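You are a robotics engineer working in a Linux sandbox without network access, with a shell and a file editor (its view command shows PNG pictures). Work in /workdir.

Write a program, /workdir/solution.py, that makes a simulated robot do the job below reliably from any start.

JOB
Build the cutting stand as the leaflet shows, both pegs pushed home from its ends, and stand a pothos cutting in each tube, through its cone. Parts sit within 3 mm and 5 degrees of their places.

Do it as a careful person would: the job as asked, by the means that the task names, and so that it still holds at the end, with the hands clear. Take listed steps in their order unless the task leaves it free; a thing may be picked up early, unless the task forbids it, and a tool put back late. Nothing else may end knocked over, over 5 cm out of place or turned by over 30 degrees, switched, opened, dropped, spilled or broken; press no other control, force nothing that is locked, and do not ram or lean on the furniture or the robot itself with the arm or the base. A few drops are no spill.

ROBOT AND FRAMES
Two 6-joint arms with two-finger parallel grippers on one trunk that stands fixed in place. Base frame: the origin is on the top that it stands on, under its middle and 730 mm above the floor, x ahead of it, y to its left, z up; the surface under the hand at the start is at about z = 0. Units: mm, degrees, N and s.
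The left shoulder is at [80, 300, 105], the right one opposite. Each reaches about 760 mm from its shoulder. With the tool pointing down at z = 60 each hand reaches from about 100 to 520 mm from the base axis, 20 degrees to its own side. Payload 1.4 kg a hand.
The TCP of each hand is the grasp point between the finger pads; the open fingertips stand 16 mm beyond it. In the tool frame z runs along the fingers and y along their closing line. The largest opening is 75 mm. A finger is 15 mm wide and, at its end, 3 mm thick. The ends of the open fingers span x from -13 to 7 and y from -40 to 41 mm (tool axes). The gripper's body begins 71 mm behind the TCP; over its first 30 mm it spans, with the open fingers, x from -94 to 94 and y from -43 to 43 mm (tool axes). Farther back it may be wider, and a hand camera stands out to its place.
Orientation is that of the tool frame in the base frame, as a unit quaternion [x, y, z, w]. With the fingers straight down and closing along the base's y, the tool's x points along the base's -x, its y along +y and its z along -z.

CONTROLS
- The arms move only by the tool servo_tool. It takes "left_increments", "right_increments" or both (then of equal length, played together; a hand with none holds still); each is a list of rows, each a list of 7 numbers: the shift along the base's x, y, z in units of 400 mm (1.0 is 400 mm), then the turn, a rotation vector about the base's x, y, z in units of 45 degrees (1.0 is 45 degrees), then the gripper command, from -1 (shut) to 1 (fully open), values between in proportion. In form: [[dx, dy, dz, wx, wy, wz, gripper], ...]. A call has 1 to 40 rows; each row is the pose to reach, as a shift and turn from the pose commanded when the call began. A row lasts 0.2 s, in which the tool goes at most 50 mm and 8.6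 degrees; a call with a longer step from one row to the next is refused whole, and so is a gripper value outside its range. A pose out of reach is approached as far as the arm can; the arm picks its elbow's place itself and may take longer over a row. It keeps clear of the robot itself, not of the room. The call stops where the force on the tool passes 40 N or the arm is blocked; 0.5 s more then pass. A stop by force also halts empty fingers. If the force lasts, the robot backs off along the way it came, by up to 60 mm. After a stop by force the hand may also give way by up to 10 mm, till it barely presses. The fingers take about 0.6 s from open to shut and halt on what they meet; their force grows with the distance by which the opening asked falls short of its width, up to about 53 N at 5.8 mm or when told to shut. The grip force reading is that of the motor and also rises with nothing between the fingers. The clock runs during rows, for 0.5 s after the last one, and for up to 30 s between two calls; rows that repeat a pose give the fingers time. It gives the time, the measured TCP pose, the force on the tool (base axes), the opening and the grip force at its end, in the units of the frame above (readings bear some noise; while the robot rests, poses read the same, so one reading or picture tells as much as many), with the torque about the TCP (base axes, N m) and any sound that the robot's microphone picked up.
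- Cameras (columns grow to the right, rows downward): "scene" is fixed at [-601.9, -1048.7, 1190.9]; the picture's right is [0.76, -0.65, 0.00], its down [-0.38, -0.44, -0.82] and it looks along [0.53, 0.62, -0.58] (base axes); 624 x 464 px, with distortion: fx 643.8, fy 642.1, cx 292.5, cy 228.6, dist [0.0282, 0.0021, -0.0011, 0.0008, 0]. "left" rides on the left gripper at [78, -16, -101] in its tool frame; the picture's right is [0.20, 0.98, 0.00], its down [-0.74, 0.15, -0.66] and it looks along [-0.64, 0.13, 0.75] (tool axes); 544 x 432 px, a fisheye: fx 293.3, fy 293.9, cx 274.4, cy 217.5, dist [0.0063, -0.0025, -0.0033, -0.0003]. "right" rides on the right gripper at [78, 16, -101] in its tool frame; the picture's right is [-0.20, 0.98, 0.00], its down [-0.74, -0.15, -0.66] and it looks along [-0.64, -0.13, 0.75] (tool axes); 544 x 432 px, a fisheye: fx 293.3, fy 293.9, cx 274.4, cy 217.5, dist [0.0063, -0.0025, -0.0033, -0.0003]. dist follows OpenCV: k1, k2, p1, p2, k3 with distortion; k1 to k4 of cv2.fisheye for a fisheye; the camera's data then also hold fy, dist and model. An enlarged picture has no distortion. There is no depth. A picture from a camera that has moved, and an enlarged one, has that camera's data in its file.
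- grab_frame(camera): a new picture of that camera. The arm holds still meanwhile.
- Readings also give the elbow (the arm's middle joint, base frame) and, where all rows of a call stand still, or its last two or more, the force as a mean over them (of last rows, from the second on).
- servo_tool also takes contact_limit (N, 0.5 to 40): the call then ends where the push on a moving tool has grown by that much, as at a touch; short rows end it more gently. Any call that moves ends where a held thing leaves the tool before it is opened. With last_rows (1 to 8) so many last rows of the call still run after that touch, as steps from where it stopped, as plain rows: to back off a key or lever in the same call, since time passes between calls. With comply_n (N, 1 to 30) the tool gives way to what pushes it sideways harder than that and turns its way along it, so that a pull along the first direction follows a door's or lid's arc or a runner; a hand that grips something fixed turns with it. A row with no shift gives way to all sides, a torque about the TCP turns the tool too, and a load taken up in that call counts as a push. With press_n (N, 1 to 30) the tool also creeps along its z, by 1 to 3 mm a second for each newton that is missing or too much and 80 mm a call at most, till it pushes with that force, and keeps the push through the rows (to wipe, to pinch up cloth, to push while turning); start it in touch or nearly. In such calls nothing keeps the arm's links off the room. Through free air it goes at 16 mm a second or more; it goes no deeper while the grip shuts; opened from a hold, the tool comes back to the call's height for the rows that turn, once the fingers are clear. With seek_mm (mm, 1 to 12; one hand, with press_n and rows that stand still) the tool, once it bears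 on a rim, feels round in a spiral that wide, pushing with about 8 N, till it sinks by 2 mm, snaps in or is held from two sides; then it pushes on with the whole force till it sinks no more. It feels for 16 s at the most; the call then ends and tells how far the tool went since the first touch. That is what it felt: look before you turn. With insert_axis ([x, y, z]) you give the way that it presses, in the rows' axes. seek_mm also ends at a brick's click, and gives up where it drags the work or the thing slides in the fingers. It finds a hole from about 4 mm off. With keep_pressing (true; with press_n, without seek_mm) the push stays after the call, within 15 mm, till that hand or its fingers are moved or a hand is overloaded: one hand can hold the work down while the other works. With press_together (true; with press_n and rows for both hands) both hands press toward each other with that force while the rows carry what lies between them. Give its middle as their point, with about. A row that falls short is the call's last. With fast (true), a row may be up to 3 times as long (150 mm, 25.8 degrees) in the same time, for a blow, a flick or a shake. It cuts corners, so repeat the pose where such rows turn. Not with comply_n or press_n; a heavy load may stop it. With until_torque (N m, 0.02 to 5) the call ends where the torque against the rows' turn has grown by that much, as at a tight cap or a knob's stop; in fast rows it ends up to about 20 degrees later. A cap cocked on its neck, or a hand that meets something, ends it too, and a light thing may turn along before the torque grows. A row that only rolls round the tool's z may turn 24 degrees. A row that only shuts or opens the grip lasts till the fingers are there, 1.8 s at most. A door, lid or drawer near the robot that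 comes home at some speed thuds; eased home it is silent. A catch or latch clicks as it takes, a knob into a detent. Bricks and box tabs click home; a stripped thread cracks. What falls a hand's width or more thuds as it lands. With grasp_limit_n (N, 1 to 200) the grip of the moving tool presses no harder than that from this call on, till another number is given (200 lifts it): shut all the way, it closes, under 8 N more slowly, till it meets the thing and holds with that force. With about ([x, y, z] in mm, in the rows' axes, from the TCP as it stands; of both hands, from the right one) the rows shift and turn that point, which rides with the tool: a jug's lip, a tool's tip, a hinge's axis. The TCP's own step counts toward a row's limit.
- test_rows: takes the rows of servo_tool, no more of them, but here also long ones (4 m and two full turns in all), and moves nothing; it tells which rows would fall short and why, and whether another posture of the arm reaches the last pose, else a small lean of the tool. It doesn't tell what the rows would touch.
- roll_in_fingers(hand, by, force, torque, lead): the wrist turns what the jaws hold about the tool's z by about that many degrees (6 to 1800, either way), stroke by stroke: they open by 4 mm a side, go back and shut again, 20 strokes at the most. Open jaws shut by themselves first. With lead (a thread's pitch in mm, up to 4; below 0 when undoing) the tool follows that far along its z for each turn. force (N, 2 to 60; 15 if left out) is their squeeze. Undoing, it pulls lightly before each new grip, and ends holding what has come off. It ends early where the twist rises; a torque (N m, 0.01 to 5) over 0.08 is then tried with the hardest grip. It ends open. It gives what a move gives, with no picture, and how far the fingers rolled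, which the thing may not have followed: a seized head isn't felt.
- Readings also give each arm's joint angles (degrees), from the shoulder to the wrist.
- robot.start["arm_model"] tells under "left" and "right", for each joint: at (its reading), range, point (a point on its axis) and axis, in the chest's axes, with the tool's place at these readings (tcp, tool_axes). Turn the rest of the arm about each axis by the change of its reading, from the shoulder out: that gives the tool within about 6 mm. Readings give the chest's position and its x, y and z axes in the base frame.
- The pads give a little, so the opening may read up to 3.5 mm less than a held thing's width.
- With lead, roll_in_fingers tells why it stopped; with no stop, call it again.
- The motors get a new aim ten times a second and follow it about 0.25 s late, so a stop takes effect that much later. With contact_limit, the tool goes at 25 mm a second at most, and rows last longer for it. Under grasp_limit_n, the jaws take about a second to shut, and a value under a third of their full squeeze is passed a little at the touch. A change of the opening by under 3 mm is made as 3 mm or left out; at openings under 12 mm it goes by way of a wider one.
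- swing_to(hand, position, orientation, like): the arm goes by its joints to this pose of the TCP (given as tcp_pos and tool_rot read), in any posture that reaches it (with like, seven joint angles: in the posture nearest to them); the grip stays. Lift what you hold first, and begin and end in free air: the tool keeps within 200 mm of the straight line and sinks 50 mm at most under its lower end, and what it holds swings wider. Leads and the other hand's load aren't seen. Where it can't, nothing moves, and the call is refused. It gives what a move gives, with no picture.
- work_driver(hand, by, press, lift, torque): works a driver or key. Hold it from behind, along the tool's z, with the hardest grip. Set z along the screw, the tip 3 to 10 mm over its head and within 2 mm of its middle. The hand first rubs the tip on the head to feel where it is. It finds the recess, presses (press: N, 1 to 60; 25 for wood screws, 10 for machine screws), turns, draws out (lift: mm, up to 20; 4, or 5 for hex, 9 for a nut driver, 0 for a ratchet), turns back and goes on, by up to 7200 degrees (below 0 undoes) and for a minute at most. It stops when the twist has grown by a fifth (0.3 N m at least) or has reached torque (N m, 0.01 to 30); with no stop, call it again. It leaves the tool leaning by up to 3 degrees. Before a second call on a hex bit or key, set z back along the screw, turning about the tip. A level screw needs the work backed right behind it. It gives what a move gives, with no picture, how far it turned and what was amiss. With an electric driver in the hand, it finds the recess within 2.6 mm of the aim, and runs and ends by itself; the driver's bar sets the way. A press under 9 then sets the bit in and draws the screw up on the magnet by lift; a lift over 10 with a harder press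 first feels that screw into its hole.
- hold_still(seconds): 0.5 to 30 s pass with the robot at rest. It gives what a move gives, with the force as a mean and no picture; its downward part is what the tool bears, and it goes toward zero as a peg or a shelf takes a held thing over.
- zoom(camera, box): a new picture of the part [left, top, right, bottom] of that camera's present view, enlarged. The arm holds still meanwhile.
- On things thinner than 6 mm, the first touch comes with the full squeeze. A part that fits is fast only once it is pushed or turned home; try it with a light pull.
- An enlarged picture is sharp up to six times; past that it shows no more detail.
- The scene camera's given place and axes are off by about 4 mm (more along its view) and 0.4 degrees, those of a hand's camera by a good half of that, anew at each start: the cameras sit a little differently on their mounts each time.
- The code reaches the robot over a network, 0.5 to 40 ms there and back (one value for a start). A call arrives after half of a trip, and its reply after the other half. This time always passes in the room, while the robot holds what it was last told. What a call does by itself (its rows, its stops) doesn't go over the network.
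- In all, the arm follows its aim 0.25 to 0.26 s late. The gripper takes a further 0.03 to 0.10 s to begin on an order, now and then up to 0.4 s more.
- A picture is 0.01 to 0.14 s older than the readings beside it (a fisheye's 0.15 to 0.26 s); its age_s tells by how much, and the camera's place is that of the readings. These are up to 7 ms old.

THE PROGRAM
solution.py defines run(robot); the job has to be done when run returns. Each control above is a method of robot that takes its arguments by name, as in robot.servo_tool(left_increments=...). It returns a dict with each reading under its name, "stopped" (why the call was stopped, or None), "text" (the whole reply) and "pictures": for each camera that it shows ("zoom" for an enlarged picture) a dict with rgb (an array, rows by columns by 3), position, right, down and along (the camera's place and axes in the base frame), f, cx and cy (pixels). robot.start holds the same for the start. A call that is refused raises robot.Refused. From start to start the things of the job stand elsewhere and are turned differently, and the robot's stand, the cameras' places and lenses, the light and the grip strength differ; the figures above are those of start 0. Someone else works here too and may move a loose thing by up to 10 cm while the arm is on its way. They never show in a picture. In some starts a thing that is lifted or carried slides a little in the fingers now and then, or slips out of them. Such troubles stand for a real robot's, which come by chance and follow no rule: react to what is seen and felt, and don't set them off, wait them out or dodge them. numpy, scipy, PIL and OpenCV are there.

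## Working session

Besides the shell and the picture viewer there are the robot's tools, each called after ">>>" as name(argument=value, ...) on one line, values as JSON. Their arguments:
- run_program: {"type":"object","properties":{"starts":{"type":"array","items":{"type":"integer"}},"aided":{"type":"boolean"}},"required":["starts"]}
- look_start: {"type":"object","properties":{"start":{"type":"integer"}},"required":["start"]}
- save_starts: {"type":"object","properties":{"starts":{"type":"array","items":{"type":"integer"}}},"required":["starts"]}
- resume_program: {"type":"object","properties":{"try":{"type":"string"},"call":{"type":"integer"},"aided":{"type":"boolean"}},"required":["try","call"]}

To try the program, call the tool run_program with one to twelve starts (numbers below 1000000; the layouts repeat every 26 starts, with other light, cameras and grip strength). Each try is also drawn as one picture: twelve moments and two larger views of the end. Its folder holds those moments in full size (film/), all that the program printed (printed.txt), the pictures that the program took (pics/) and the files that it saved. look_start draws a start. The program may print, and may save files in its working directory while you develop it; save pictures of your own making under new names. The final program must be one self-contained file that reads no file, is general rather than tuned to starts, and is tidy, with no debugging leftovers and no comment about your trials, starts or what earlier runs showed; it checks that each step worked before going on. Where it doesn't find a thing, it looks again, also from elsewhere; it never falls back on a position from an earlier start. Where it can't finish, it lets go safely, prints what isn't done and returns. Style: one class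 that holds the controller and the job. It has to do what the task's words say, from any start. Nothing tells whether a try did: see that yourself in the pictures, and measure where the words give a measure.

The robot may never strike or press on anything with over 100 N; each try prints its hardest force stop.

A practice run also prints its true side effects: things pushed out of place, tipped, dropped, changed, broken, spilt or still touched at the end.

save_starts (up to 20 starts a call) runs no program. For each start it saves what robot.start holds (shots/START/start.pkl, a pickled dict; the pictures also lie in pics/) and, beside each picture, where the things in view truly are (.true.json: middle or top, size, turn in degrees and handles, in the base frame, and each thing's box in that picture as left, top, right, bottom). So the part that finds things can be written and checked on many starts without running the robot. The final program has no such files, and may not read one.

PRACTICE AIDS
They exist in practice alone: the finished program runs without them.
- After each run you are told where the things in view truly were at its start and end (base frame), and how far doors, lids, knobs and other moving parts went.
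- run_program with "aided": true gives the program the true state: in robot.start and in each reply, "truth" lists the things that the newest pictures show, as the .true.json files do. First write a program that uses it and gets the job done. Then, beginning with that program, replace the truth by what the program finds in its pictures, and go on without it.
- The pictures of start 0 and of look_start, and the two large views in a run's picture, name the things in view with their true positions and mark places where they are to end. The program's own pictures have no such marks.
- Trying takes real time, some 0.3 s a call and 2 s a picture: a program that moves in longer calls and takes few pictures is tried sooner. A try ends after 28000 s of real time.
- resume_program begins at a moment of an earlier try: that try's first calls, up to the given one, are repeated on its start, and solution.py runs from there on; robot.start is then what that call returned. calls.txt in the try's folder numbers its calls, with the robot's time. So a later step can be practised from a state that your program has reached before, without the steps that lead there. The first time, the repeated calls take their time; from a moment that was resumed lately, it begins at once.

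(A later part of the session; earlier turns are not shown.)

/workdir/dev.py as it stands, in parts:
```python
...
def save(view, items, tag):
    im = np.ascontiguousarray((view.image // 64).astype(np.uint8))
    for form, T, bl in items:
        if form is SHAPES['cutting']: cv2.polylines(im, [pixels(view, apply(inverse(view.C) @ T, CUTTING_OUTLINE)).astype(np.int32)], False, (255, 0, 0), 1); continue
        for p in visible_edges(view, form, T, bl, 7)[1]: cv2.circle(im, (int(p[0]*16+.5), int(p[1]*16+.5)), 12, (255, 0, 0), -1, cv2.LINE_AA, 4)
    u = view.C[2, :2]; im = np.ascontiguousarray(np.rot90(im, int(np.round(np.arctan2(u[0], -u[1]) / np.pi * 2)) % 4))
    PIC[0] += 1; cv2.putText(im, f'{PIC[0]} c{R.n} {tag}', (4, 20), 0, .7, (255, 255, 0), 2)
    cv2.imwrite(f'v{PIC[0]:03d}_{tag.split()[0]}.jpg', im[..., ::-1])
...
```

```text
 1314 s  plate step: the plate slipped out of the right hand
 1332 s  The right hand brings the plate at (514, -683) to its seat.
 1415 s  The right hand brings the tube at (192, -119) to its seat.
 1482 s  The right hand brings the tube at (128, -43) to its seat.
 1554 s  The right hand brings the tube at (416, 254) to its seat.
 1643 s  The left hand brings the tube at (646, 282) to its seat.
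 1720 s  The right hand brings the cone at (351, -749) to its seat.
 1795 s  The right hand brings the cone at (299, -670) to its seat.
 1865 s  The right hand brings the cone at (369, -543) to its seat.
 1926 s  The right hand brings the cone at (692, -533) to its seat.
 2042 s  The right hand brings the cutting at (273, -171) to its seat.
 2287 s  The right hand brings the cutting at (452, -10) to its seat.
 2475 s  The left hand brings the cutting at (76, 111) to its seat.
 2684 s  The left hand brings the cutting at (395, -32) to a better place.
 2787 s  The right hand brings the cutting at (225, -202) to its seat.
 2979 s  The stand is built and the cuttings stand in it.

start 264: the program ran to its end; ended at 2386 s after 996 calls; force stops 0; side effects: none; picture: runs/042_start264/film.png
truly, at the start (base frame, mm): walnut base board middle [413.0, -100.0, 12.0], turned -90.0 degrees; walnut rail middle [276.0, -134.0, 8.0], turned -90.0 degrees; walnut upright middle [546.0, -413.0, 64.0], turned -96.0 degrees; locking peg middle [184.0, 200.0, 9.0], turned -121.0 degrees; walnut upright middle [540.0, -472.0, 64.0], turned -96.0 degrees; locking peg middle [288.0, -529.0, 9.0], turned 47.0 degrees; brass name plate middle [532.0, -547.0, 28.0], turned -96.0 degrees; ceramic cone middle [357.0, -377.0, 15.0], turned 45.0 degrees; pothos cutting middle [354.0, 290.0, 15.0], turned -5.0 degrees; glass tube middle [360.0, 377.0, 53.0], turned -76.0 degrees; ceramic cone middle [439.0, -555.0, 15.0], turned 67.0 degrees; pothos cutting middle [403.0, 133.0, 2.0], turned 57.0 degrees; glass tube middle [191.0, 116.0, 53.0], turned 179.0 degrees; ceramic cone middle [199.0, -384.0, 15.0], turned 179.0 degrees; pothos cutting middle [211.0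, 275.0, 15.0], turned 142.0 degrees; glass tube middle [662.0, 140.0, 53.0], turned 156.0 degrees
truly, at the end (base frame, mm): walnut base board middle [412.0, -101.0, 12.0], turned -90.0 degrees; walnut rail middle [411.0, -101.0, 94.0], turned -90.0 degrees; walnut upright middle [412.0, 71.0, 66.0], turned -90.0 degrees; locking peg middle [412.0, 76.0, 110.0], turned 90.0 degrees; walnut upright middle [411.0, -273.0, 66.0], turned -90.0 degrees; locking peg middle [411.0, -276.0, 110.0], turned -90.0 degrees; brass name plate middle [377.0, -102.0, 30.0], turned -90.0 degrees; glass tube middle [413.0, 7.0, 71.0], turned -141.0 degrees; ceramic cone middle [412.0, 7.0, 126.0], turned 105.0 degrees; pothos cutting middle [443.0, -61.0, 132.0], turned -84.0 degrees; glass tube middle [412.0, -65.0, 71.0], turned -138.0 degrees; ceramic cone middle [411.0, -209.0, 126.0], turned 112.0 degrees; pothos cutting middle [440.0, -205.0, 135.0], turned -82.0 degrees; glass tube middle [411.0, -209.0, 71.0], turned 118.0 degrees; ceramic cone middle [413.0, -65.0, 126.0], turned -77.0 degrees; pothos cutting middle [441.0, -135.0, 133.0], turned -86.0 degrees
  345 s  The left hand brings the cutting at (484, 62) to a better place.
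  427 s  The right hand brings the upright at (519, -475) to its seat.
  518 s  The right hand brings the upright at (525, -415) to its seat.
  599 s  The right hand brings the rail at (259, -138) to its seat.
  711 s  The right hand brings the peg at (269, -531) to its seat.
  832 s  The left hand brings the peg at (169, 199) to its seat.
  951 s  The right hand brings the plate at (510, -549) to its seat.
 1032 s  The right hand brings the tube at (175, 114) to its seat.
 1114 s  The left hand brings the tube at (647, 133) to its seat.
 1207 s  The left hand brings the tube at (347, 374) to its seat.
 1278 s  The left hand brings the tube at (528, 410) to its seat.
 1356 s  The right hand brings the cone at (420, -559) to its seat.
 1433 s  The right hand brings the cone at (388, -478) to its seat.
 1499 s  The right hand brings the cone at (180, -388) to its seat.
 1568 s  The right hand brings the cone at (339, -381) to its seat.
 1635 s  The right hand brings the cutting at (189, -211) to its seat.
 1822 s  The left hand brings the cutting at (247, 167) to its seat.
 2027 s  The left hand brings the cutting at (236, 345) to its seat.
 2188 s  The left hand brings the cutting at (712, 344) to its seat.
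 2386 s  The stand is built and the cuttings stand in it.

start 265: the program ran to its end; ended at 2764 s after 1116 calls; force stops 0; side effects: none; picture: runs/042_start265/film.png
truly, at the start (base frame, mm): walnut base board middle [394.0, -36.0, 12.0], turned -94.0 degrees; walnut rail middle [270.0, -42.0, 8.0], turned -87.0 degrees; walnut upright middle [478.0, -323.0, 64.0], turned -71.0 degrees; locking peg middle [225.0, 236.0, 9.0], turned 130.0 degrees; walnut upright middle [498.0, -380.0, 64.0], turned -71.0 degrees; locking peg middle [330.0, -302.0, 9.0], turned 175.0 degrees; brass name plate middle [522.0, -451.0, 28.0], turned -71.0 degrees; glass tube middle [693.0, 324.0, 53.0], turned -177.0 degrees; ceramic cone middle [217.0, -438.0, 15.0], turned -119.0 degrees; pothos cutting middle [576.0, 475.0, 15.0], turned 155.0 degrees; glass tube middle [151.0, 242.0, 53.0], turned -134.0 degrees; ceramic cone middle [246.0, -343.0, 15.0], turned 24.0 degrees; pothos cutting middle [430.0, 446.0, 15.0], turned -168.0 degrees; glass tube middle [585.0, 277.0, 53.0], turned -103.0 degrees; ceramic cone middle [380.0, -501.0, 15.0], turned 178.0 degrees; pothos cutting middle [394.0, 181.0, 14.0], turned 10.0 degrees
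truly, at the end (base frame, mm): walnut base board middle [394.0, -36.0, 12.0], turned -94.0 degrees; walnut rail middle [394.0, -36.0, 94.0], turned -94.0 degrees; walnut upright middle [406.0, 135.0, 66.0], turned -94.0 degrees; locking peg middle [406.0, 138.0, 110.0], turned 87.0 degrees; walnut upright middle [381.0, -208.0, 66.0], turned -94.0 degrees; locking peg middle [381.0, -212.0, 110.0], turned -94.0 degrees; brass name plate middle [359.0, -34.0, 30.0], turned -94.0 degrees; glass tube middle [401.0, 72.0, 71.0], turned 150.0 degrees; ceramic cone middle [392.0, -71.0, 126.0], turned -13.0 degrees; pothos cutting middle [372.0, 18.0, 135.0], turned 55.0 degrees; glass tube middle [391.0, -72.0, 71.0], turned 177.0 degrees; ceramic cone middle [401.0, 72.0, 126.0], turned 111.0 degrees; pothos cutting middle [429.0, 68.0, 135.0], turned -99.0 degrees; glass tube middle [396.0, 0.0, 71.0], turned -137.0 degrees; ceramic cone middle [387.0, -144.0, 126.0], turned -126.0 degrees; pothos cutting middle [415.0, -135.0, 133.0], turned -73.0 degrees
  400 s  The left hand brings the cutting at (426, 74) to a better place.
  510 s  The right hand brings the upright at (500, -374) to its seat.
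  600 s  The right hand brings the upright at (480, -317) to its seat.
  711 s  The right hand brings the rail at (270, -39) to its seat.
  846 s  The right hand brings the peg at (332, -298) to its seat.
  858 s  peg step: the peg is not where it was
  957 s  The right hand brings the peg at (223, 239) to its seat.
 1104 s  The right hand brings the peg at (325, -373) to its seat.
 1216 s  The right hand brings the plate at (524, -445) to its seat.
 1303 s  The right hand brings the tube at (181, 100) to its seat.
 1375 s  The right hand brings the tube at (149, 245) to its seat.
 1458 s  The left hand brings the tube at (584, 283) to its seat.
 1536 s  The left hand brings the tube at (689, 331) to its seat.
 1626 s  The right hand brings the cone at (384, -496) to its seat.
 1703 s  The right hand brings the cone at (221, -434) to its seat.
 1782 s  The right hand brings the cone at (611, -360) to its seat.
 1866 s  The right hand brings the cone at (249, -340) to its seat.
 1933 s  The right hand brings the cutting at (117, -162) to its seat.
 2135 s  The left hand brings the cutting at (454, 254) to its seat.
 2338 s  The left hand brings the cutting at (649, 392) to its seat.
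 2587 s  The left hand brings the cutting at (540, 425) to its seat.
 2764 s  The stand is built and the cuttings stand in it.

start 266: the program ran to its end; ended at 3137 s after 1289 calls; force stops 0; side effects: none; picture: runs/042_start266/film.png
truly, at the start (base frame, mm): walnut base board middle [413.0, 250.0, 12.0], turned -90.0 degrees; walnut rail middle [308.0, 319.0, 8.0], turned 85.0 degrees; walnut upright middle [506.0, -11.0, 64.0], turned -83.0 degrees; locking peg middle [495.0, 259.0, 9.0], turned -61.0 degrees; walnut upright middle [513.0, -70.0, 64.0], turned -83.0 degrees; locking peg middle [406.0, -270.0, 9.0], turned 65.0 degrees; brass name plate middle [523.0, -145.0, 28.0], turned -83.0 degrees; glass tube middle [500.0, 773.0, 53.0], turned -94.0 degrees; ceramic cone middle [165.0, 84.0, 15.0], turned 140.0 degrees; pothos cutting middle [155.0, 688.0, 15.0], turned -65.0 degrees; glass tube middle [702.0, 634.0, 53.0], turned 170.0 degrees; ceramic cone middle [305.0, -227.0, 15.0], turned -180.0 degrees; pothos cutting middle [145.0, 566.0, 15.0], turned -33.0 degrees; glass tube middle [617.0, 573.0, 53.0], turned -15.0 degrees; ceramic cone middle [686.0, -31.0, 15.0], turned 115.0 degrees; pothos cutting middle [316.0, 663.0, 15.0], turned -56.0 degrees
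truly, at the end (base frame, mm): walnut base board middle [412.0, 251.0, 12.0], turned -90.0 degrees; walnut rail middle [412.0, 251.0, 94.0], turned -90.0 degrees; walnut upright middle [413.0, 423.0, 66.0], turned -90.0 degrees; locking peg middle [413.0, 427.0, 110.0], turned 91.0 degrees; walnut upright middle [412.0, 79.0, 66.0], turned -90.0 degrees; locking peg middle [411.0, 74.0, 110.0], turned -90.0 degrees; brass name plate middle [378.0, 251.0, 30.0], turned -90.0 degrees; glass tube middle [413.0, 359.0, 71.0], turned -124.0 degrees; ceramic cone middle [412.0, 287.0, 126.0], turned -162.0 degrees; pothos cutting middle [432.0, 381.0, 133.0], turned -41.0 degrees; glass tube middle [412.0, 215.0, 71.0], turned 125.0 degrees; ceramic cone middle [411.0, 143.0, 126.0], turned -150.0 degrees; pothos cutting middle [383.0, 154.0, 133.0], turned 70.0 degrees; glass tube middle [412.0, 143.0, 71.0], turned -75.0 degrees; ceramic cone middle [412.0, 359.0, 126.0], turned -170.0 degrees; pothos cutting middle [441.0, 222.0, 133.0], turned -76.0 degrees
  409 s  The right hand brings the upright at (504, -72) to its seat.
  510 s  The left hand brings the upright at (497, -13) to its seat.
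  627 s  The left hand brings the cutting at (471, 626) to a better place.
  718 s  The left hand brings the rail at (303, 318) to its seat.
  834 s  The right hand brings the peg at (398, -271) to a better place.
  902 s  The right hand brings the peg at (372, -268) to its seat.
 1028 s  The left hand brings the peg at (490, 256) to a better place.
 1091 s  The left hand brings the peg at (276, 427) to its seat.
 1199 s  The right hand brings the plate at (513, -147) to a better place.
 1259 s  The left hand brings the plate at (271, -16) to its seat.
 1358 s  The left hand brings the tube at (614, 569) to its seat.
 1429 s  The left hand brings the tube at (699, 629) to its seat.
 1516 s  The left hand brings the tube at (443, 695) to its seat.
 1597 s  The left hand brings the tube at (500, 770) to its seat.
 1676 s  The left hand brings the cone at (297, -228) to its seat.
 1746 s  The left hand brings the cone at (385, -42) to its seat.
 1804 s  The left hand brings the cone at (159, 84) to its seat.
 1866 s  The right hand brings the cone at (679, -35) to a better place.
 1936 s  The left hand brings the cone at (298, -57) to its seat.
 2039 s  The left hand brings the cutting at (81, 667) to its seat.
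 2279 s  The left hand brings the cutting at (153, 806) to its seat.
 2424 s  The left hand brings the cutting at (297, 777) to a better place.
 2559 s  The left hand brings the cutting at (210, 225) to its seat.
 2718 s  The left hand brings the cutting at (175, 724) to a better place.
 2826 s  The left hand brings the cutting at (198, 503) to its seat.
 2860 s  cutting step: the cutting slipped out of the left hand
 2883 s  The left hand brings the cutting at (195, 502) to its seat.
 2918 s  cutting step: the cutting slipped out of the left hand
 2946 s  The left hand brings the cutting at (221, 503) to its seat.
 3137 s  The stand is built and the cuttings stand in it.

start 267: the program ran to its end; ended at 6287 s after 2760 calls; force stops 0; side effects: none; picture: runs/042_start267/film.png
truly, at the start (base frame, mm): walnut base board middle [413.0, 50.0, 12.0], turned -90.0 degrees; walnut rail middle [293.0, 110.0, 8.0], turned -91.0 degrees; walnut upright middle [526.0, -246.0, 64.0], turned -87.0 degrees; locking peg middle [168.0, 183.0, 9.0], turned -5.0 degrees; walnut upright middle [529.0, -306.0, 64.0], turned -87.0 degrees; locking peg middle [242.0, -165.0, 9.0], turned 87.0 degrees; brass name plate middle [532.0, -381.0, 28.0], turned -87.0 degrees; glass tube middle [325.0, 469.0, 53.0], turned 165.0 degrees; ceramic cone middle [311.0, -198.0, 15.0], turned -165.0 degrees; pothos cutting middle [297.0, 398.0, 2.0], turned 89.0 degrees; glass tube middle [585.0, 301.0, 53.0], turned -21.0 degrees; ceramic cone middle [180.0, -245.0, 15.0], turned -66.0 degrees; pothos cutting middle [411.0, 350.0, 14.0], turned -15.0 degrees; glass tube middle [208.0, 531.0, 53.0], turned 17.0 degrees; ceramic cone middle [708.0, -297.0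, 15.0], turned -175.0 degrees; pothos cutting middle [529.0, 590.0, 15.0], turned 69.0 degrees
truly, at the end (base frame, mm): walnut base board middle [408.0, 48.0, 12.0], turned -89.0 degrees; walnut rail middle [399.0, 60.0, 32.0], turned -89.0 degrees; walnut upright middle [511.0, 182.0, 29.0], turned -93.0 degrees; locking peg middle [168.0, 183.0, 9.0], turned -5.0 degrees; walnut upright middle [445.0, -196.0, 20.0], turned 91.0 degrees; locking peg middle [242.0, -165.0, 9.0], turned 87.0 degrees; brass name plate middle [532.0, -381.0, 28.0], turned -87.0 degrees; glass tube middle [325.0, 469.0, 53.0], turned 165.0 degrees; ceramic cone middle [311.0, -198.0, 15.0], turned -165.0 degrees; pothos cutting middle [297.0, 398.0, 2.0], turned 89.0 degrees; glass tube middle [585.0, 301.0, 53.0], turned -21.0 degrees; ceramic cone middle [180.0, -245.0, 15.0], turned -66.0 degrees; pothos cutting middle [288.0, 354.0, 2.0], turned -91.0 degrees; glass tube middle [208.0, 531.0, 53.0], turned 17.0 degrees; ceramic cone middle [708.0, -297.0, 15.0], turned -175.0 degrees; pothos cutting middle [529.0, 590.0, 15.0], turned 69.0 degrees
  367 s  The left hand brings the cutting at (387, 236) to a better place.
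  453 s  The right hand brings the upright at (521, -303) to its seat.
  534 s  The right hand brings the upright at (518, -243) to its seat.
  615 s  The left hand brings the rail at (286, 111) to its seat.
 1205 s  rail step: the rail does not go into its seat
 1231 s  The left hand brings the rail at (285, 112) to its seat.
 1329 s  rail step: the stand is not where it was
 1369 s  The left hand brings the rail at (285, 111) to its seat.
 2208 s  rail step: the board cannot be found
 2929 s  rail step: the board cannot be found
 3620 s  rail step: the board cannot be found
 4283 s  rail step: the board cannot be found
 4946 s  rail step: the board cannot be found
 5635 s  rail step: the board cannot be found
 6279 s  rail step: the board cannot be found
 6286 s  Not done: 1 x rail, 2 x peg, 1 x plate, 4 x tube, 4 x cone, 4 x cutting

start 268: the program ran to its end; ended at 2744 s after 1121 calls; force stops 0; side effects: none; picture: runs/042_start268/film.png
truly, at the start (base frame, mm): walnut base board middle [363.0, 0.0, 12.0], turned -90.0 degrees; walnut rail middle [161.0, 19.0, 8.0], turned -104.0 degrees; walnut upright middle [459.0, -259.0, 64.0], turned -93.0 degrees; locking peg middle [275.0, 10.0, 9.0], turned -118.0 degrees; walnut upright middle [456.0, -319.0, 64.0], turned -93.0 degrees; locking peg middle [235.0, -274.0, 9.0], turned 57.0 degrees; brass name plate middle [453.0, -394.0, 28.0], turned -93.0 degrees; glass tube middle [317.0, 465.0, 53.0], turned 9.0 degrees; ceramic cone middle [567.0, -370.0, 15.0], turned 83.0 degrees; pothos cutting middle [207.0, 555.0, 15.0], turned -56.0 degrees; glass tube middle [278.0, 112.0, 53.0], turned 36.0 degrees; ceramic cone middle [366.0, -408.0, 15.0], turned -26.0 degrees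; pothos cutting middle [231.0, 352.0, 2.0], turned 46.0 degrees; glass tube middle [381.0, 382.0, 53.0], turned 147.0 degrees; ceramic cone middle [205.0, -372.0, 15.0], turned 177.0 degrees; pothos cutting middle [343.0, 242.0, 14.0], turned 20.0 degrees
truly, at the end (base frame, mm): walnut base board middle [362.0, 0.0, 12.0], turned -90.0 degrees; walnut rail middle [362.0, 0.0, 94.0], turned -90.0 degrees; walnut upright middle [363.0, 172.0, 66.0], turned -90.0 degrees; locking peg middle [363.0, 177.0, 110.0], turned 90.0 degrees; walnut upright middle [362.0, -172.0, 66.0], turned -90.0 degrees; locking peg middle [362.0, -177.0, 110.0], turned -90.0 degrees; brass name plate middle [327.0, 0.0, 30.0], turned -90.0 degrees; glass tube middle [363.0, 109.0, 71.0], turned -48.0 degrees; ceramic cone middle [362.0, 36.0, 126.0], turned 129.0 degrees; pothos cutting middle [391.0, 112.0, 135.0], turned -84.0 degrees; glass tube middle [362.0, -108.0, 71.0], turned 9.0 degrees; ceramic cone middle [362.0, -109.0, 126.0], turned 21.0 degrees; pothos cutting middle [390.0, -119.0, 133.0], turned -110.0 degrees; glass tube middle [362.0, 37.0, 71.0], turned 89.0 degrees; ceramic cone middle [362.0, -35.0, 126.0], turned -76.0 degrees; pothos cutting middle [390.0, -25.0, 133.0], turned -71.0 degrees
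  412 s  The left hand brings the cutting at (384, 149) to a better place.
  494 s  The right hand brings the upright at (463, -303) to its seat.
  571 s  The right hand brings the upright at (464, -243) to its seat.
  648 s  The left hand brings the rail at (155, 20) to its seat.
  774 s  The right hand brings the peg at (242, -269) to its seat.
  896 s  The left hand brings the peg at (270, 16) to its seat.
 1044 s  The right hand brings the plate at (462, -378) to its seat.
 1124 s  The right hand brings the tube at (269, 118) to its seat.
 1188 s  The left hand brings the tube at (608, 338) to its seat.
 1274 s  The left hand brings the tube at (360, 393) to its seat.
 1344 s  The left hand brings the tube at (294, 474) to its seat.
 1416 s  The right hand brings the cone at (378, -397) to its seat.
 1486 s  The right hand brings the cone at (216, -368) to its seat.
 1717 s  The right hand brings the cone at (576, -351) to its seat.
 1791 s  The right hand brings the cone at (372, -251) to its seat.
 1896 s  The left hand brings the cutting at (298, 277) to its seat.
 2054 s  The left hand brings the cutting at (301, 305) to its seat.
 2279 s  The left hand brings the cutting at (439, 490) to its seat.
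 2330 s  cutting step: the cutting slipped out of the left hand
 2354 s  The left hand brings the cutting at (437, 487) to its seat.
 2573 s  The left hand brings the cutting at (154, 674) to its seat.
 2744 s  The stand is built and the cuttings stand in it.

start 269: the program ran to its end; ended at 2759 s after 1156 calls; force stops 0; side effects: none; picture: runs/042_start269/film.png
truly, at the start (base frame, mm): walnut base board middle [408.0, -60.0, 12.0], turned -97.0 degrees; walnut rail middle [288.0, -50.0, 8.0], turned -90.0 degrees; walnut upright middle [515.0, -362.0, 64.0], turned -87.0 degrees; locking peg middle [499.0, 471.0, 9.0], turned 76.0 degrees; walnut upright middle [518.0, -422.0, 64.0], turned -87.0 degrees; locking peg middle [452.0, -335.0, 9.0], turned -79.0 degrees; brass name plate middle [521.0, -497.0, 28.0], turned -87.0 degrees; glass tube middle [412.0, 221.0, 53.0], turned -107.0 degrees; ceramic cone middle [181.0, -79.0, 15.0], turned -18.0 degrees; pothos cutting middle [637.0, 229.0, 4.0], turned 169.0 degrees; glass tube middle [346.0, 220.0, 53.0], turned -169.0 degrees; ceramic cone middle [414.0, -537.0, 15.0], turned -18.0 degrees; pothos cutting middle [625.0, 362.0, 15.0], turned 99.0 degrees; glass tube middle [428.0, 341.0, 53.0], turned 176.0 degrees; ceramic cone middle [155.0, -224.0, 15.0], turned 55.0 degrees; pothos cutting middle [324.0, 290.0, 15.0], turned 139.0 degrees
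truly, at the end (base frame, mm): walnut base board middle [407.0, -60.0, 12.0], turned -97.0 degrees; walnut rail middle [406.0, -60.0, 94.0], turned -97.0 degrees; walnut upright middle [427.0, 111.0, 66.0], turned -97.0 degrees; locking peg middle [428.0, 114.0, 110.0], turned 83.0 degrees; walnut upright middle [387.0, -231.0, 66.0], turned -97.0 degrees; locking peg middle [386.0, -237.0, 110.0], turned -97.0 degrees; brass name plate middle [372.0, -56.0, 30.0], turned -97.0 degrees; glass tube middle [402.0, -96.0, 71.0], turned -144.0 degrees; ceramic cone middle [419.0, 47.0, 126.0], turned 20.0 degrees; pothos cutting middle [378.0, -79.0, 136.0], turned 59.0 degrees; glass tube middle [394.0, -167.0, 71.0], turned 154.0 degrees; ceramic cone middle [401.0, -95.0, 126.0], turned 52.0 degrees; pothos cutting middle [385.0, -8.0, 133.0], turned 58.0 degrees; glass tube middle [411.0, -24.0, 71.0], turned 140.0 degrees; ceramic cone middle [411.0, -23.0, 126.0], turned 154.0 degrees; pothos cutting middle [444.0, 32.0, 136.0], turned -121.0 degrees
  294 s  The right hand brings the upright at (516, -420) to its seat.
  394 s  The right hand brings the upright at (513, -360) to its seat.
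  475 s  The right hand brings the rail at (287, -49) to its seat.
  597 s  The right hand brings the peg at (450, -334) to its seat.
  705 s  The left hand brings the peg at (498, 471) to a better place.
  780 s  The left hand brings the peg at (318, 76) to its seat.
  910 s  The right hand brings the plate at (519, -494) to its seat.
  998 s  The left hand brings the tube at (412, 222) to its seat.
 1068 s  The left hand brings the tube at (428, 342) to its seat.
 1141 s  The left hand brings the tube at (343, 499) to its seat.
 1226 s  The left hand brings the cutting at (372, 184) to a better place.
 1305 s  The right hand brings the tube at (346, 221) to its seat.
 1378 s  The right hand brings the cone at (249, -545) to its seat.
 1440 s  The right hand brings the cone at (413, -535) to its seat.
 1515 s  The left hand brings the cone at (155, -224) to its seat.
 1609 s  The left hand brings the cone at (181, -78) to its seat.
 1697 s  The right hand brings the cutting at (242, 8) to its seat.
 1907 s  The left hand brings the cutting at (593, 250) to its seat.
 2108 s  The left hand brings the cutting at (650, 327) to its seat.
 2245 s  cutting step: the cutting cannot be seen in the hand
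 2254 s  cutting step: the cutting slipped out of the left hand
 2365 s  The left hand brings the cutting at (443, 491) to its seat.
 2525 s  The left hand brings the cutting at (651, 423) to its seat.
 2759 s  The stand is built and the cuttings stand in it.
```

```bash
cd /workdir; ls runs/042_start258/film | tr '\n' ' '; python3 -c "
import cv2,glob
print(cv2.imread('runs/042_start258/film.png').shape,[(f.split('/')[-1],cv2.imread(f).shape) for f in sorted(glob.glob('runs/042_start258/film/*.png'))[-3:]])"
```

```text
00_0s.png 01_87s.png 02_147s.png 03_326s.png 04_509s.png 05_898s.png 06_1108s.png 07_1516s.png 08_1867s.png 09_2546s.png 10_2982s.png 11_3440s.png (1000, 1280, 3) [('09_2546s.png', (400, 640, 3)), ('10_2982s.png', (400, 640, 3)), ('11_3440s.png', (400, 640, 3))]
```

View /workdir/runs/042_start267/film.png

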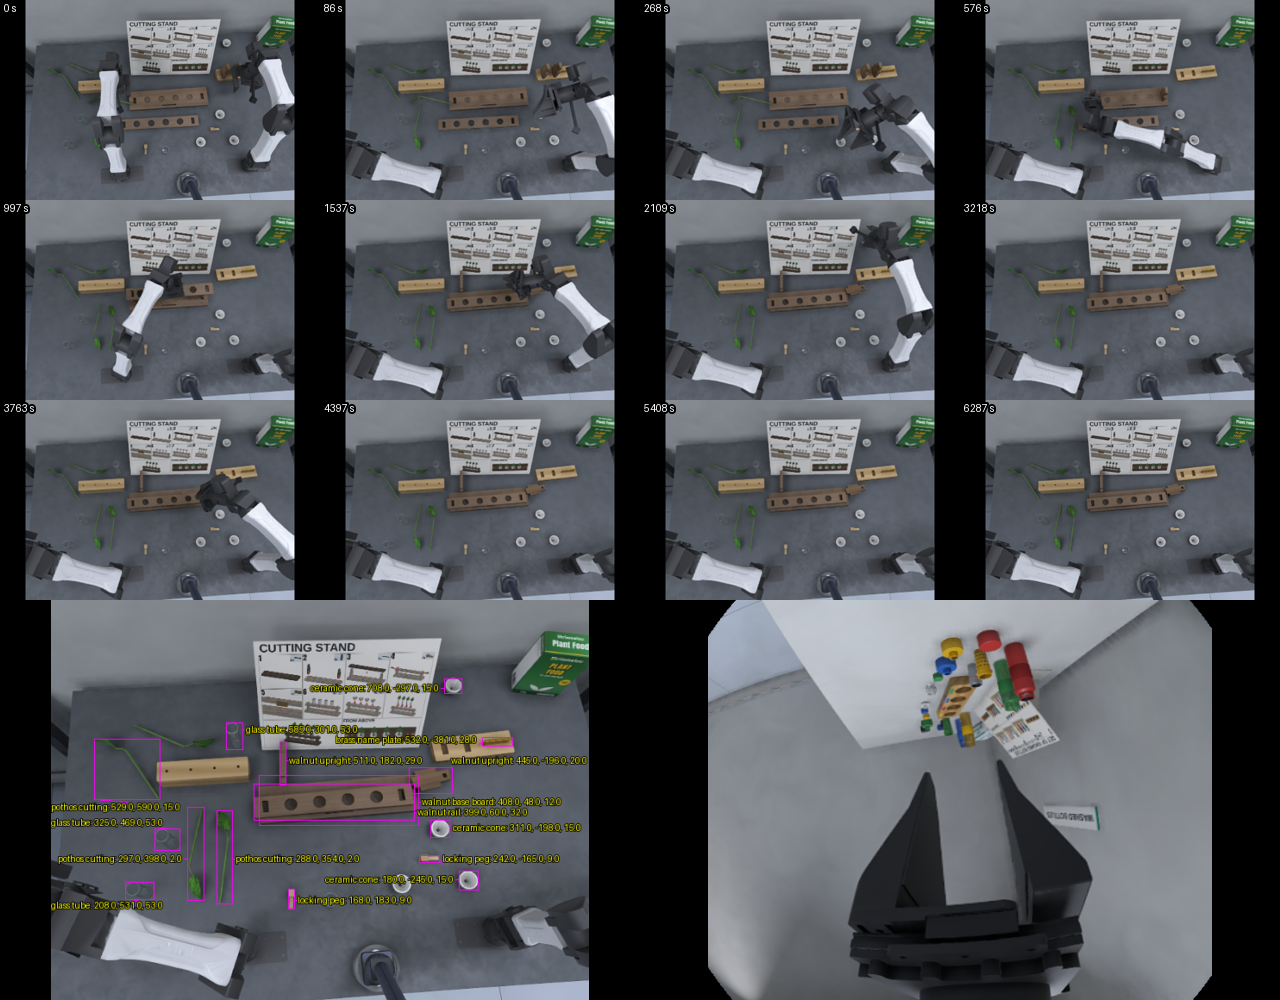

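```bash
cd /workdir && cmp solution.py tmp/core_v12.py && echo same && python -m py_compile solution.py && echo ok && python - <<'E'
from PIL import Image, ImageDraw
import glob
ns=[258,259,260,261,262,263,264,265,266,268,269]
for name,part in (('o',ns[:6]),('o2',ns[6:])):
    W,H=540,400
    sheet=Image.new('RGB',(W*3,H*2),'white')
    for i,n in enumerate(part):
        im=Image.open(f'runs/042_start{n}/film.png').convert('RGB').crop((50,600,590,1000))
        ImageDraw.Draw(im).text((5,385),str(n),fill=(255,0,0))
        sheet.paste(im,((i%3)*W,(i//3)*H))
    sheet.save(f'tmp/{name}.png')
E
grep -nE "^class |^def |^import |^from " solution.py; grep -nE "open\(|truth|pickle|imwrite|\.save\(|debug|TODO|start [0-9]|trial" solution.py | head -20; grep -c "print(" solution.py
```

```text
same
ok
5:from types import SimpleNamespace as Record
7:import cv2
8:import numpy as np
9:from scipy.spatial import ConvexHull
10:from scipy.spatial.transform import Rotation
15:def shift(x=0.0, y=0.0, z=0.0):
22:def turn(axis, angle):
32:def flat(x, y, yaw=0.0):
36:def yaw_of(T):
40:def inverse(T):
47:def apply(T, points):
54:def twist(d):
62:def untwist(T):
66:def axes(x, y, z, origin=(0, 0, 0)):
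73:def norm(v):
77:def unit(v):
81:def grid(*ranges):
85:def span(limit, step):
92:def box(centre, size, rounding=0.0):
97:def drum(z0, z1, radius):
101:def rod(a, b, radius):
108:def moved(solids, T, grow=0.0):
112:def corners(solids):
116:def distance(solid, points):
123:def balls(solids, step, margin=0.0):
136:def free_share(eye, points, solids):
152:def hidden(eye, points, solids):
190:def frames(foot, a):
200:def joints_for(foot, T):
217:def in_short_steps(chain):
225:def gravity_torques(a, payload=0.0):
235:def joint_errors(errors, a, payload=0.0):
242:def finger_thickness(z):
246:def hand_solids(hand, opening, camera=True):
258:def hand_balls(hand, opening):
269:def parked(hand):
279:def line(a, b, trim=0.8):
285:def loop(points, trim=0.8):
289:def rectangle(x, y, z, length, width, trim=0.8):
293:def circle(x, y, z, radius):
298:def cuboid(solid, trim=1.5):
307:def shape(edges, solids, walls=(), level=None, tint=None, yaws=(0,), clear=False):
313:def moved_edges(edges, T):
317:def joined(members):
325:def upright_shape():
333:def cone_shape():
339:def block_shape(size, tint, yaws, trim=4):
382:def part(anchors, yaws, leans, depths, width, opening, symmetry=1, lift=25, force=200, thin=False, roll=0, upright=90):
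399:def on_stem(anchors, depths, opening):
409:def by_hole(opening):
441:def entry(depth, push, slides=(), tilt=(0, 0), last=0, lookout=(0, 0, 0), foot=((0, 0, 0),), frame=np.eye(4), leeway=(2.5, 5), speed=20,
486:def on_origin(kind, R):
491:def rests(kind):
496:def toppled(kind, T):
504:def lying(T):
542:def camera_pose(picture):
546:def lens_pixels(lens, X):
558:def make_view(picture, C, blockers, doubt):
564:def tones(view):
570:def pixels(view, X):
574:def sample(image, uv):
580:def shows(view, points, blockers):
585:def outline(form, eye):
597:def visible_edges(view, form, T, blockers=(), gap=5):
613:def nearest_edges(view, uv, normal, reach):
629:def best_nudge(view, form, T, blockers):
637:def fit(views, form, T, expected, spread, blockers=(), reaches=(9, 6, 4, 3, 2, 2)):
666:def edge_maps(view, tolerance):
681:def match(view, form, T, poses, tolerance, blockers=()):
694:def best_fit(views, form, expected, poses, scores, spread, blockers=()):
710:def locate(views, form, T, doubt, spread, blockers=()):
722:def locate_fallen(views, form, T, doubt, blockers, rng):
739:def locate_along(views, form, T, way, lean, blockers):
748:def locate_held(view, form, tool, grip, doubt, spread, blockers):
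760:def warmth(views, form, T, blockers):
774:def onto_plane(view, image, z, region):
783:def coarse_rays(view):
790:def trust(view, z, blockers):
799:def overhead(views, z, region, blockers):
815:def from_above(form, rest):
825:def spot(views, form, region, blockers, base=0.0):
864:def green_maps(views, blockers, printed):
877:def softened(chart, blur, grow=3):
881:def green_marks(views, maps, poses):
892:def greenness(views, maps, poses):
898:def green_share(views, maps, T):
905:def fit_cutting(views, maps, T, pivot, spread, rng, lying=False):
922:def fit_lying_cutting(views, maps, T, doubt, rng):
927:def fit_standing_cutting(views, maps, seat, rng):
936:def stem_guesses(view, chart):
958:def spot_cuttings(views, maps, region, count, standing, rng):
973:def erase_cutting(view, charts, T):
984:class Builder:
2534:def run(robot):
1
```

View /workdir/tmp/o.png

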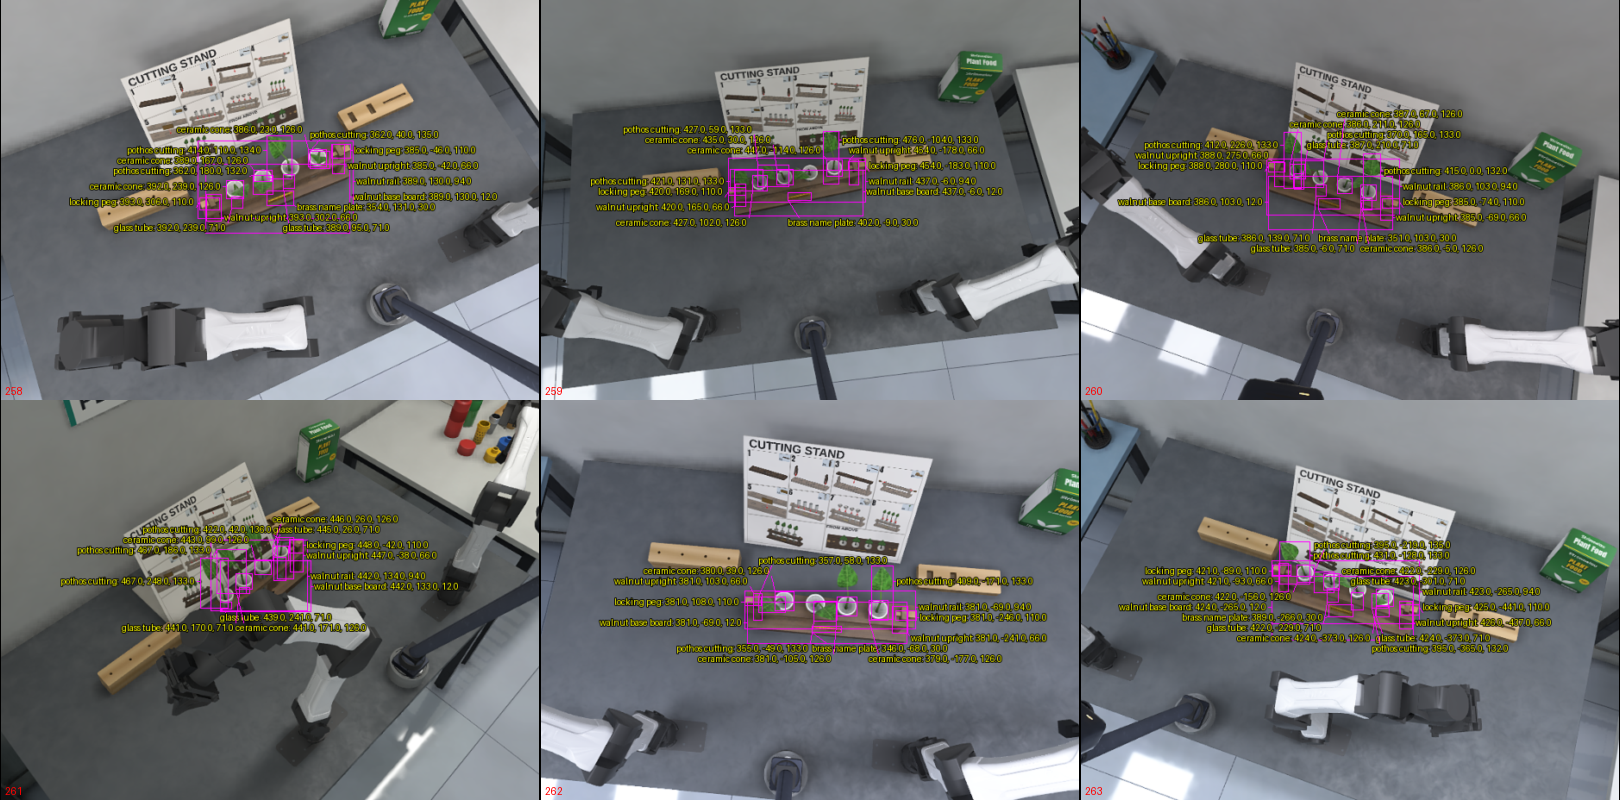

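View /workdir/tmp/o2.png

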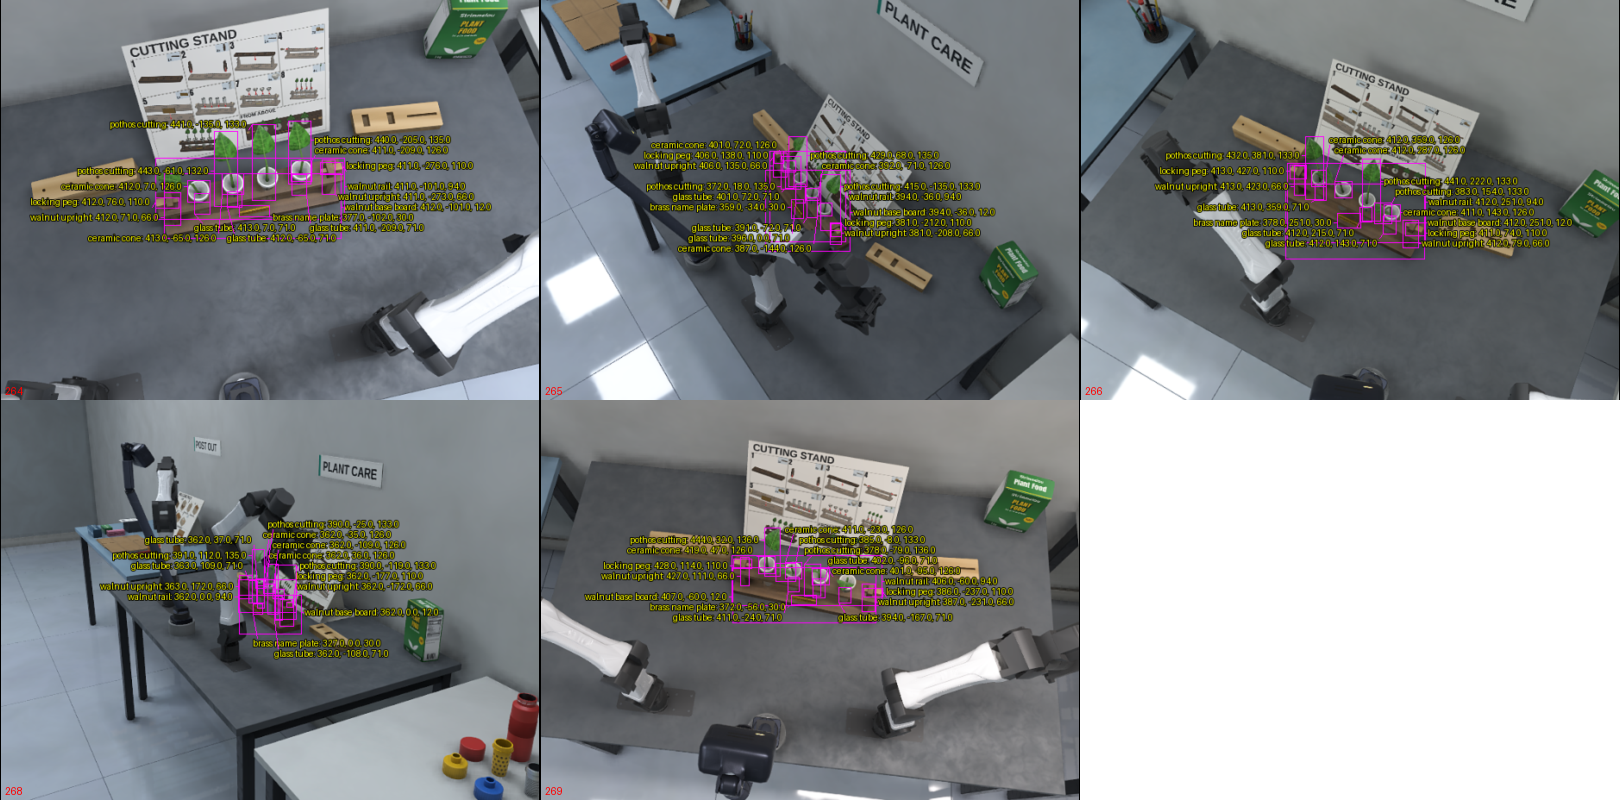

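```bash
cd /workdir && ls runs/042_start258 runs/042_start258/film && python - <<'E'
from PIL import Image, ImageDraw
import glob
ns=[258,259,260,261,262,263,264,265,266,268,269]
W,H=640,400
sheet=Image.new('RGB',(W*3,H*4),'white')
for i,n in enumerate(ns):
    f=sorted(glob.glob(f'runs/042_start{n}/film/11_*.png'))[0]
    im=Image.open(f).convert('RGB').resize((W,H))
    ImageDraw.Draw(im).text((5,385),str(n),fill=(255,0,0))
    sheet.paste(im,((i%3)*W,(i//3)*H))
sheet.save('tmp/o.png')
E
for n in 258 259 260 261 262 263 264 265 266 267 268 269; do echo "== $n"; tail -n 4 runs/042_start$n/printed.txt | cut -c1-220; done
```

```text
runs/042_start258:
calls.txt
film
film.png
pics
printed.txt
solution.py

runs/042_start258/film:
00_0s.png
01_87s.png
02_147s.png
03_326s.png
04_509s.png
05_898s.png
06_1108s.png
07_1516s.png
08_1867s.png
09_2546s.png
10_2982s.png
11_3440s.png
== 258
 3162 s  The left hand brings the cutting at (628, 706) to a better place.
 3218 s  cutting step: the fingers missed the cutting
 3255 s  The left hand brings the cutting at (633, 710) to its seat.
 3440 s  The stand is built and the cuttings stand in it.
== 259
 2164 s  The left hand brings the cutting at (340, 646) to its seat.
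 2337 s  The left hand brings the cutting at (379, 548) to a better place.
 2438 s  The left hand brings the cutting at (350, 243) to its seat.
 2603 s  The stand is built and the cuttings stand in it.
== 260
 2663 s  The left hand brings the cutting at (614, 704) to its seat.
 2842 s  The left hand brings the cutting at (336, 495) to a better place.
 2950 s  The left hand brings the cutting at (104, 471) to its seat.
 3125 s  The stand is built and the cuttings stand in it.
== 261
 2357 s  The left hand brings the cutting at (446, 606) to its seat.
 2404 s  cutting step: the fingers missed the cutting
 2434 s  The left hand brings the cutting at (457, 603) to its seat.
 2616 s  The stand is built and the cuttings stand in it.
== 262
 2501 s  The left hand brings the cutting at (567, 445) to a better place.
 2620 s  The right hand brings the cutting at (309, 219) to its seat.
 2806 s  The left hand brings the cutting at (691, 424) to its seat.
 3016 s  The stand is built and the cuttings stand in it.
== 263
 2475 s  The left hand brings the cutting at (76, 111) to its seat.
 2684 s  The left hand brings the cutting at (395, -32) to a better place.
 2787 s  The right hand brings the cutting at (225, -202) to its seat.
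 2979 s  The stand is built and the cuttings stand in it.
== 264
 1822 s  The left hand brings the cutting at (247, 167) to its seat.
 2027 s  The left hand brings the cutting at (236, 345) to its seat.
 2188 s  The left hand brings the cutting at (712, 344) to its seat.
 2386 s  The stand is built and the cuttings stand in it.
== 265
 2135 s  The left hand brings the cutting at (454, 254) to its seat.
 2338 s  The left hand brings the cutting at (649, 392) to its seat.
 2587 s  The left hand brings the cutting at (540, 425) to its seat.
 2764 s  The stand is built and the cuttings stand in it.
== 266
 2883 s  The left hand brings the cutting at (195, 502) to its seat.
 2918 s  cutting step: the cutting slipped out of the left hand
 2946 s  The left hand brings the cutting at (221, 503) to its seat.
 3137 s  The stand is built and the cuttings stand in it.
== 267
 4946 s  rail step: the board cannot be found
 5635 s  rail step: the board cannot be found
 6279 s  rail step: the board cannot be found
 6286 s  Not done: 1 x rail, 2 x peg, 1 x plate, 4 x tube, 4 x cone, 4 x cutting
== 268
 2330 s  cutting step: the cutting slipped out of the left hand
 2354 s  The left hand brings the cutting at (437, 487) to its seat.
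 2573 s  The left hand brings the cutting at (154, 674) to its seat.
 2744 s  The stand is built and the cuttings stand in it.
== 269
 2254 s  cutting step: the cutting slipped out of the left hand
 2365 s  The left hand brings the cutting at (443, 491) to its seat.
 2525 s  The left hand brings the cutting at (651, 423) to its seat.
 2759 s  The stand is built and the cuttings stand in it.
```

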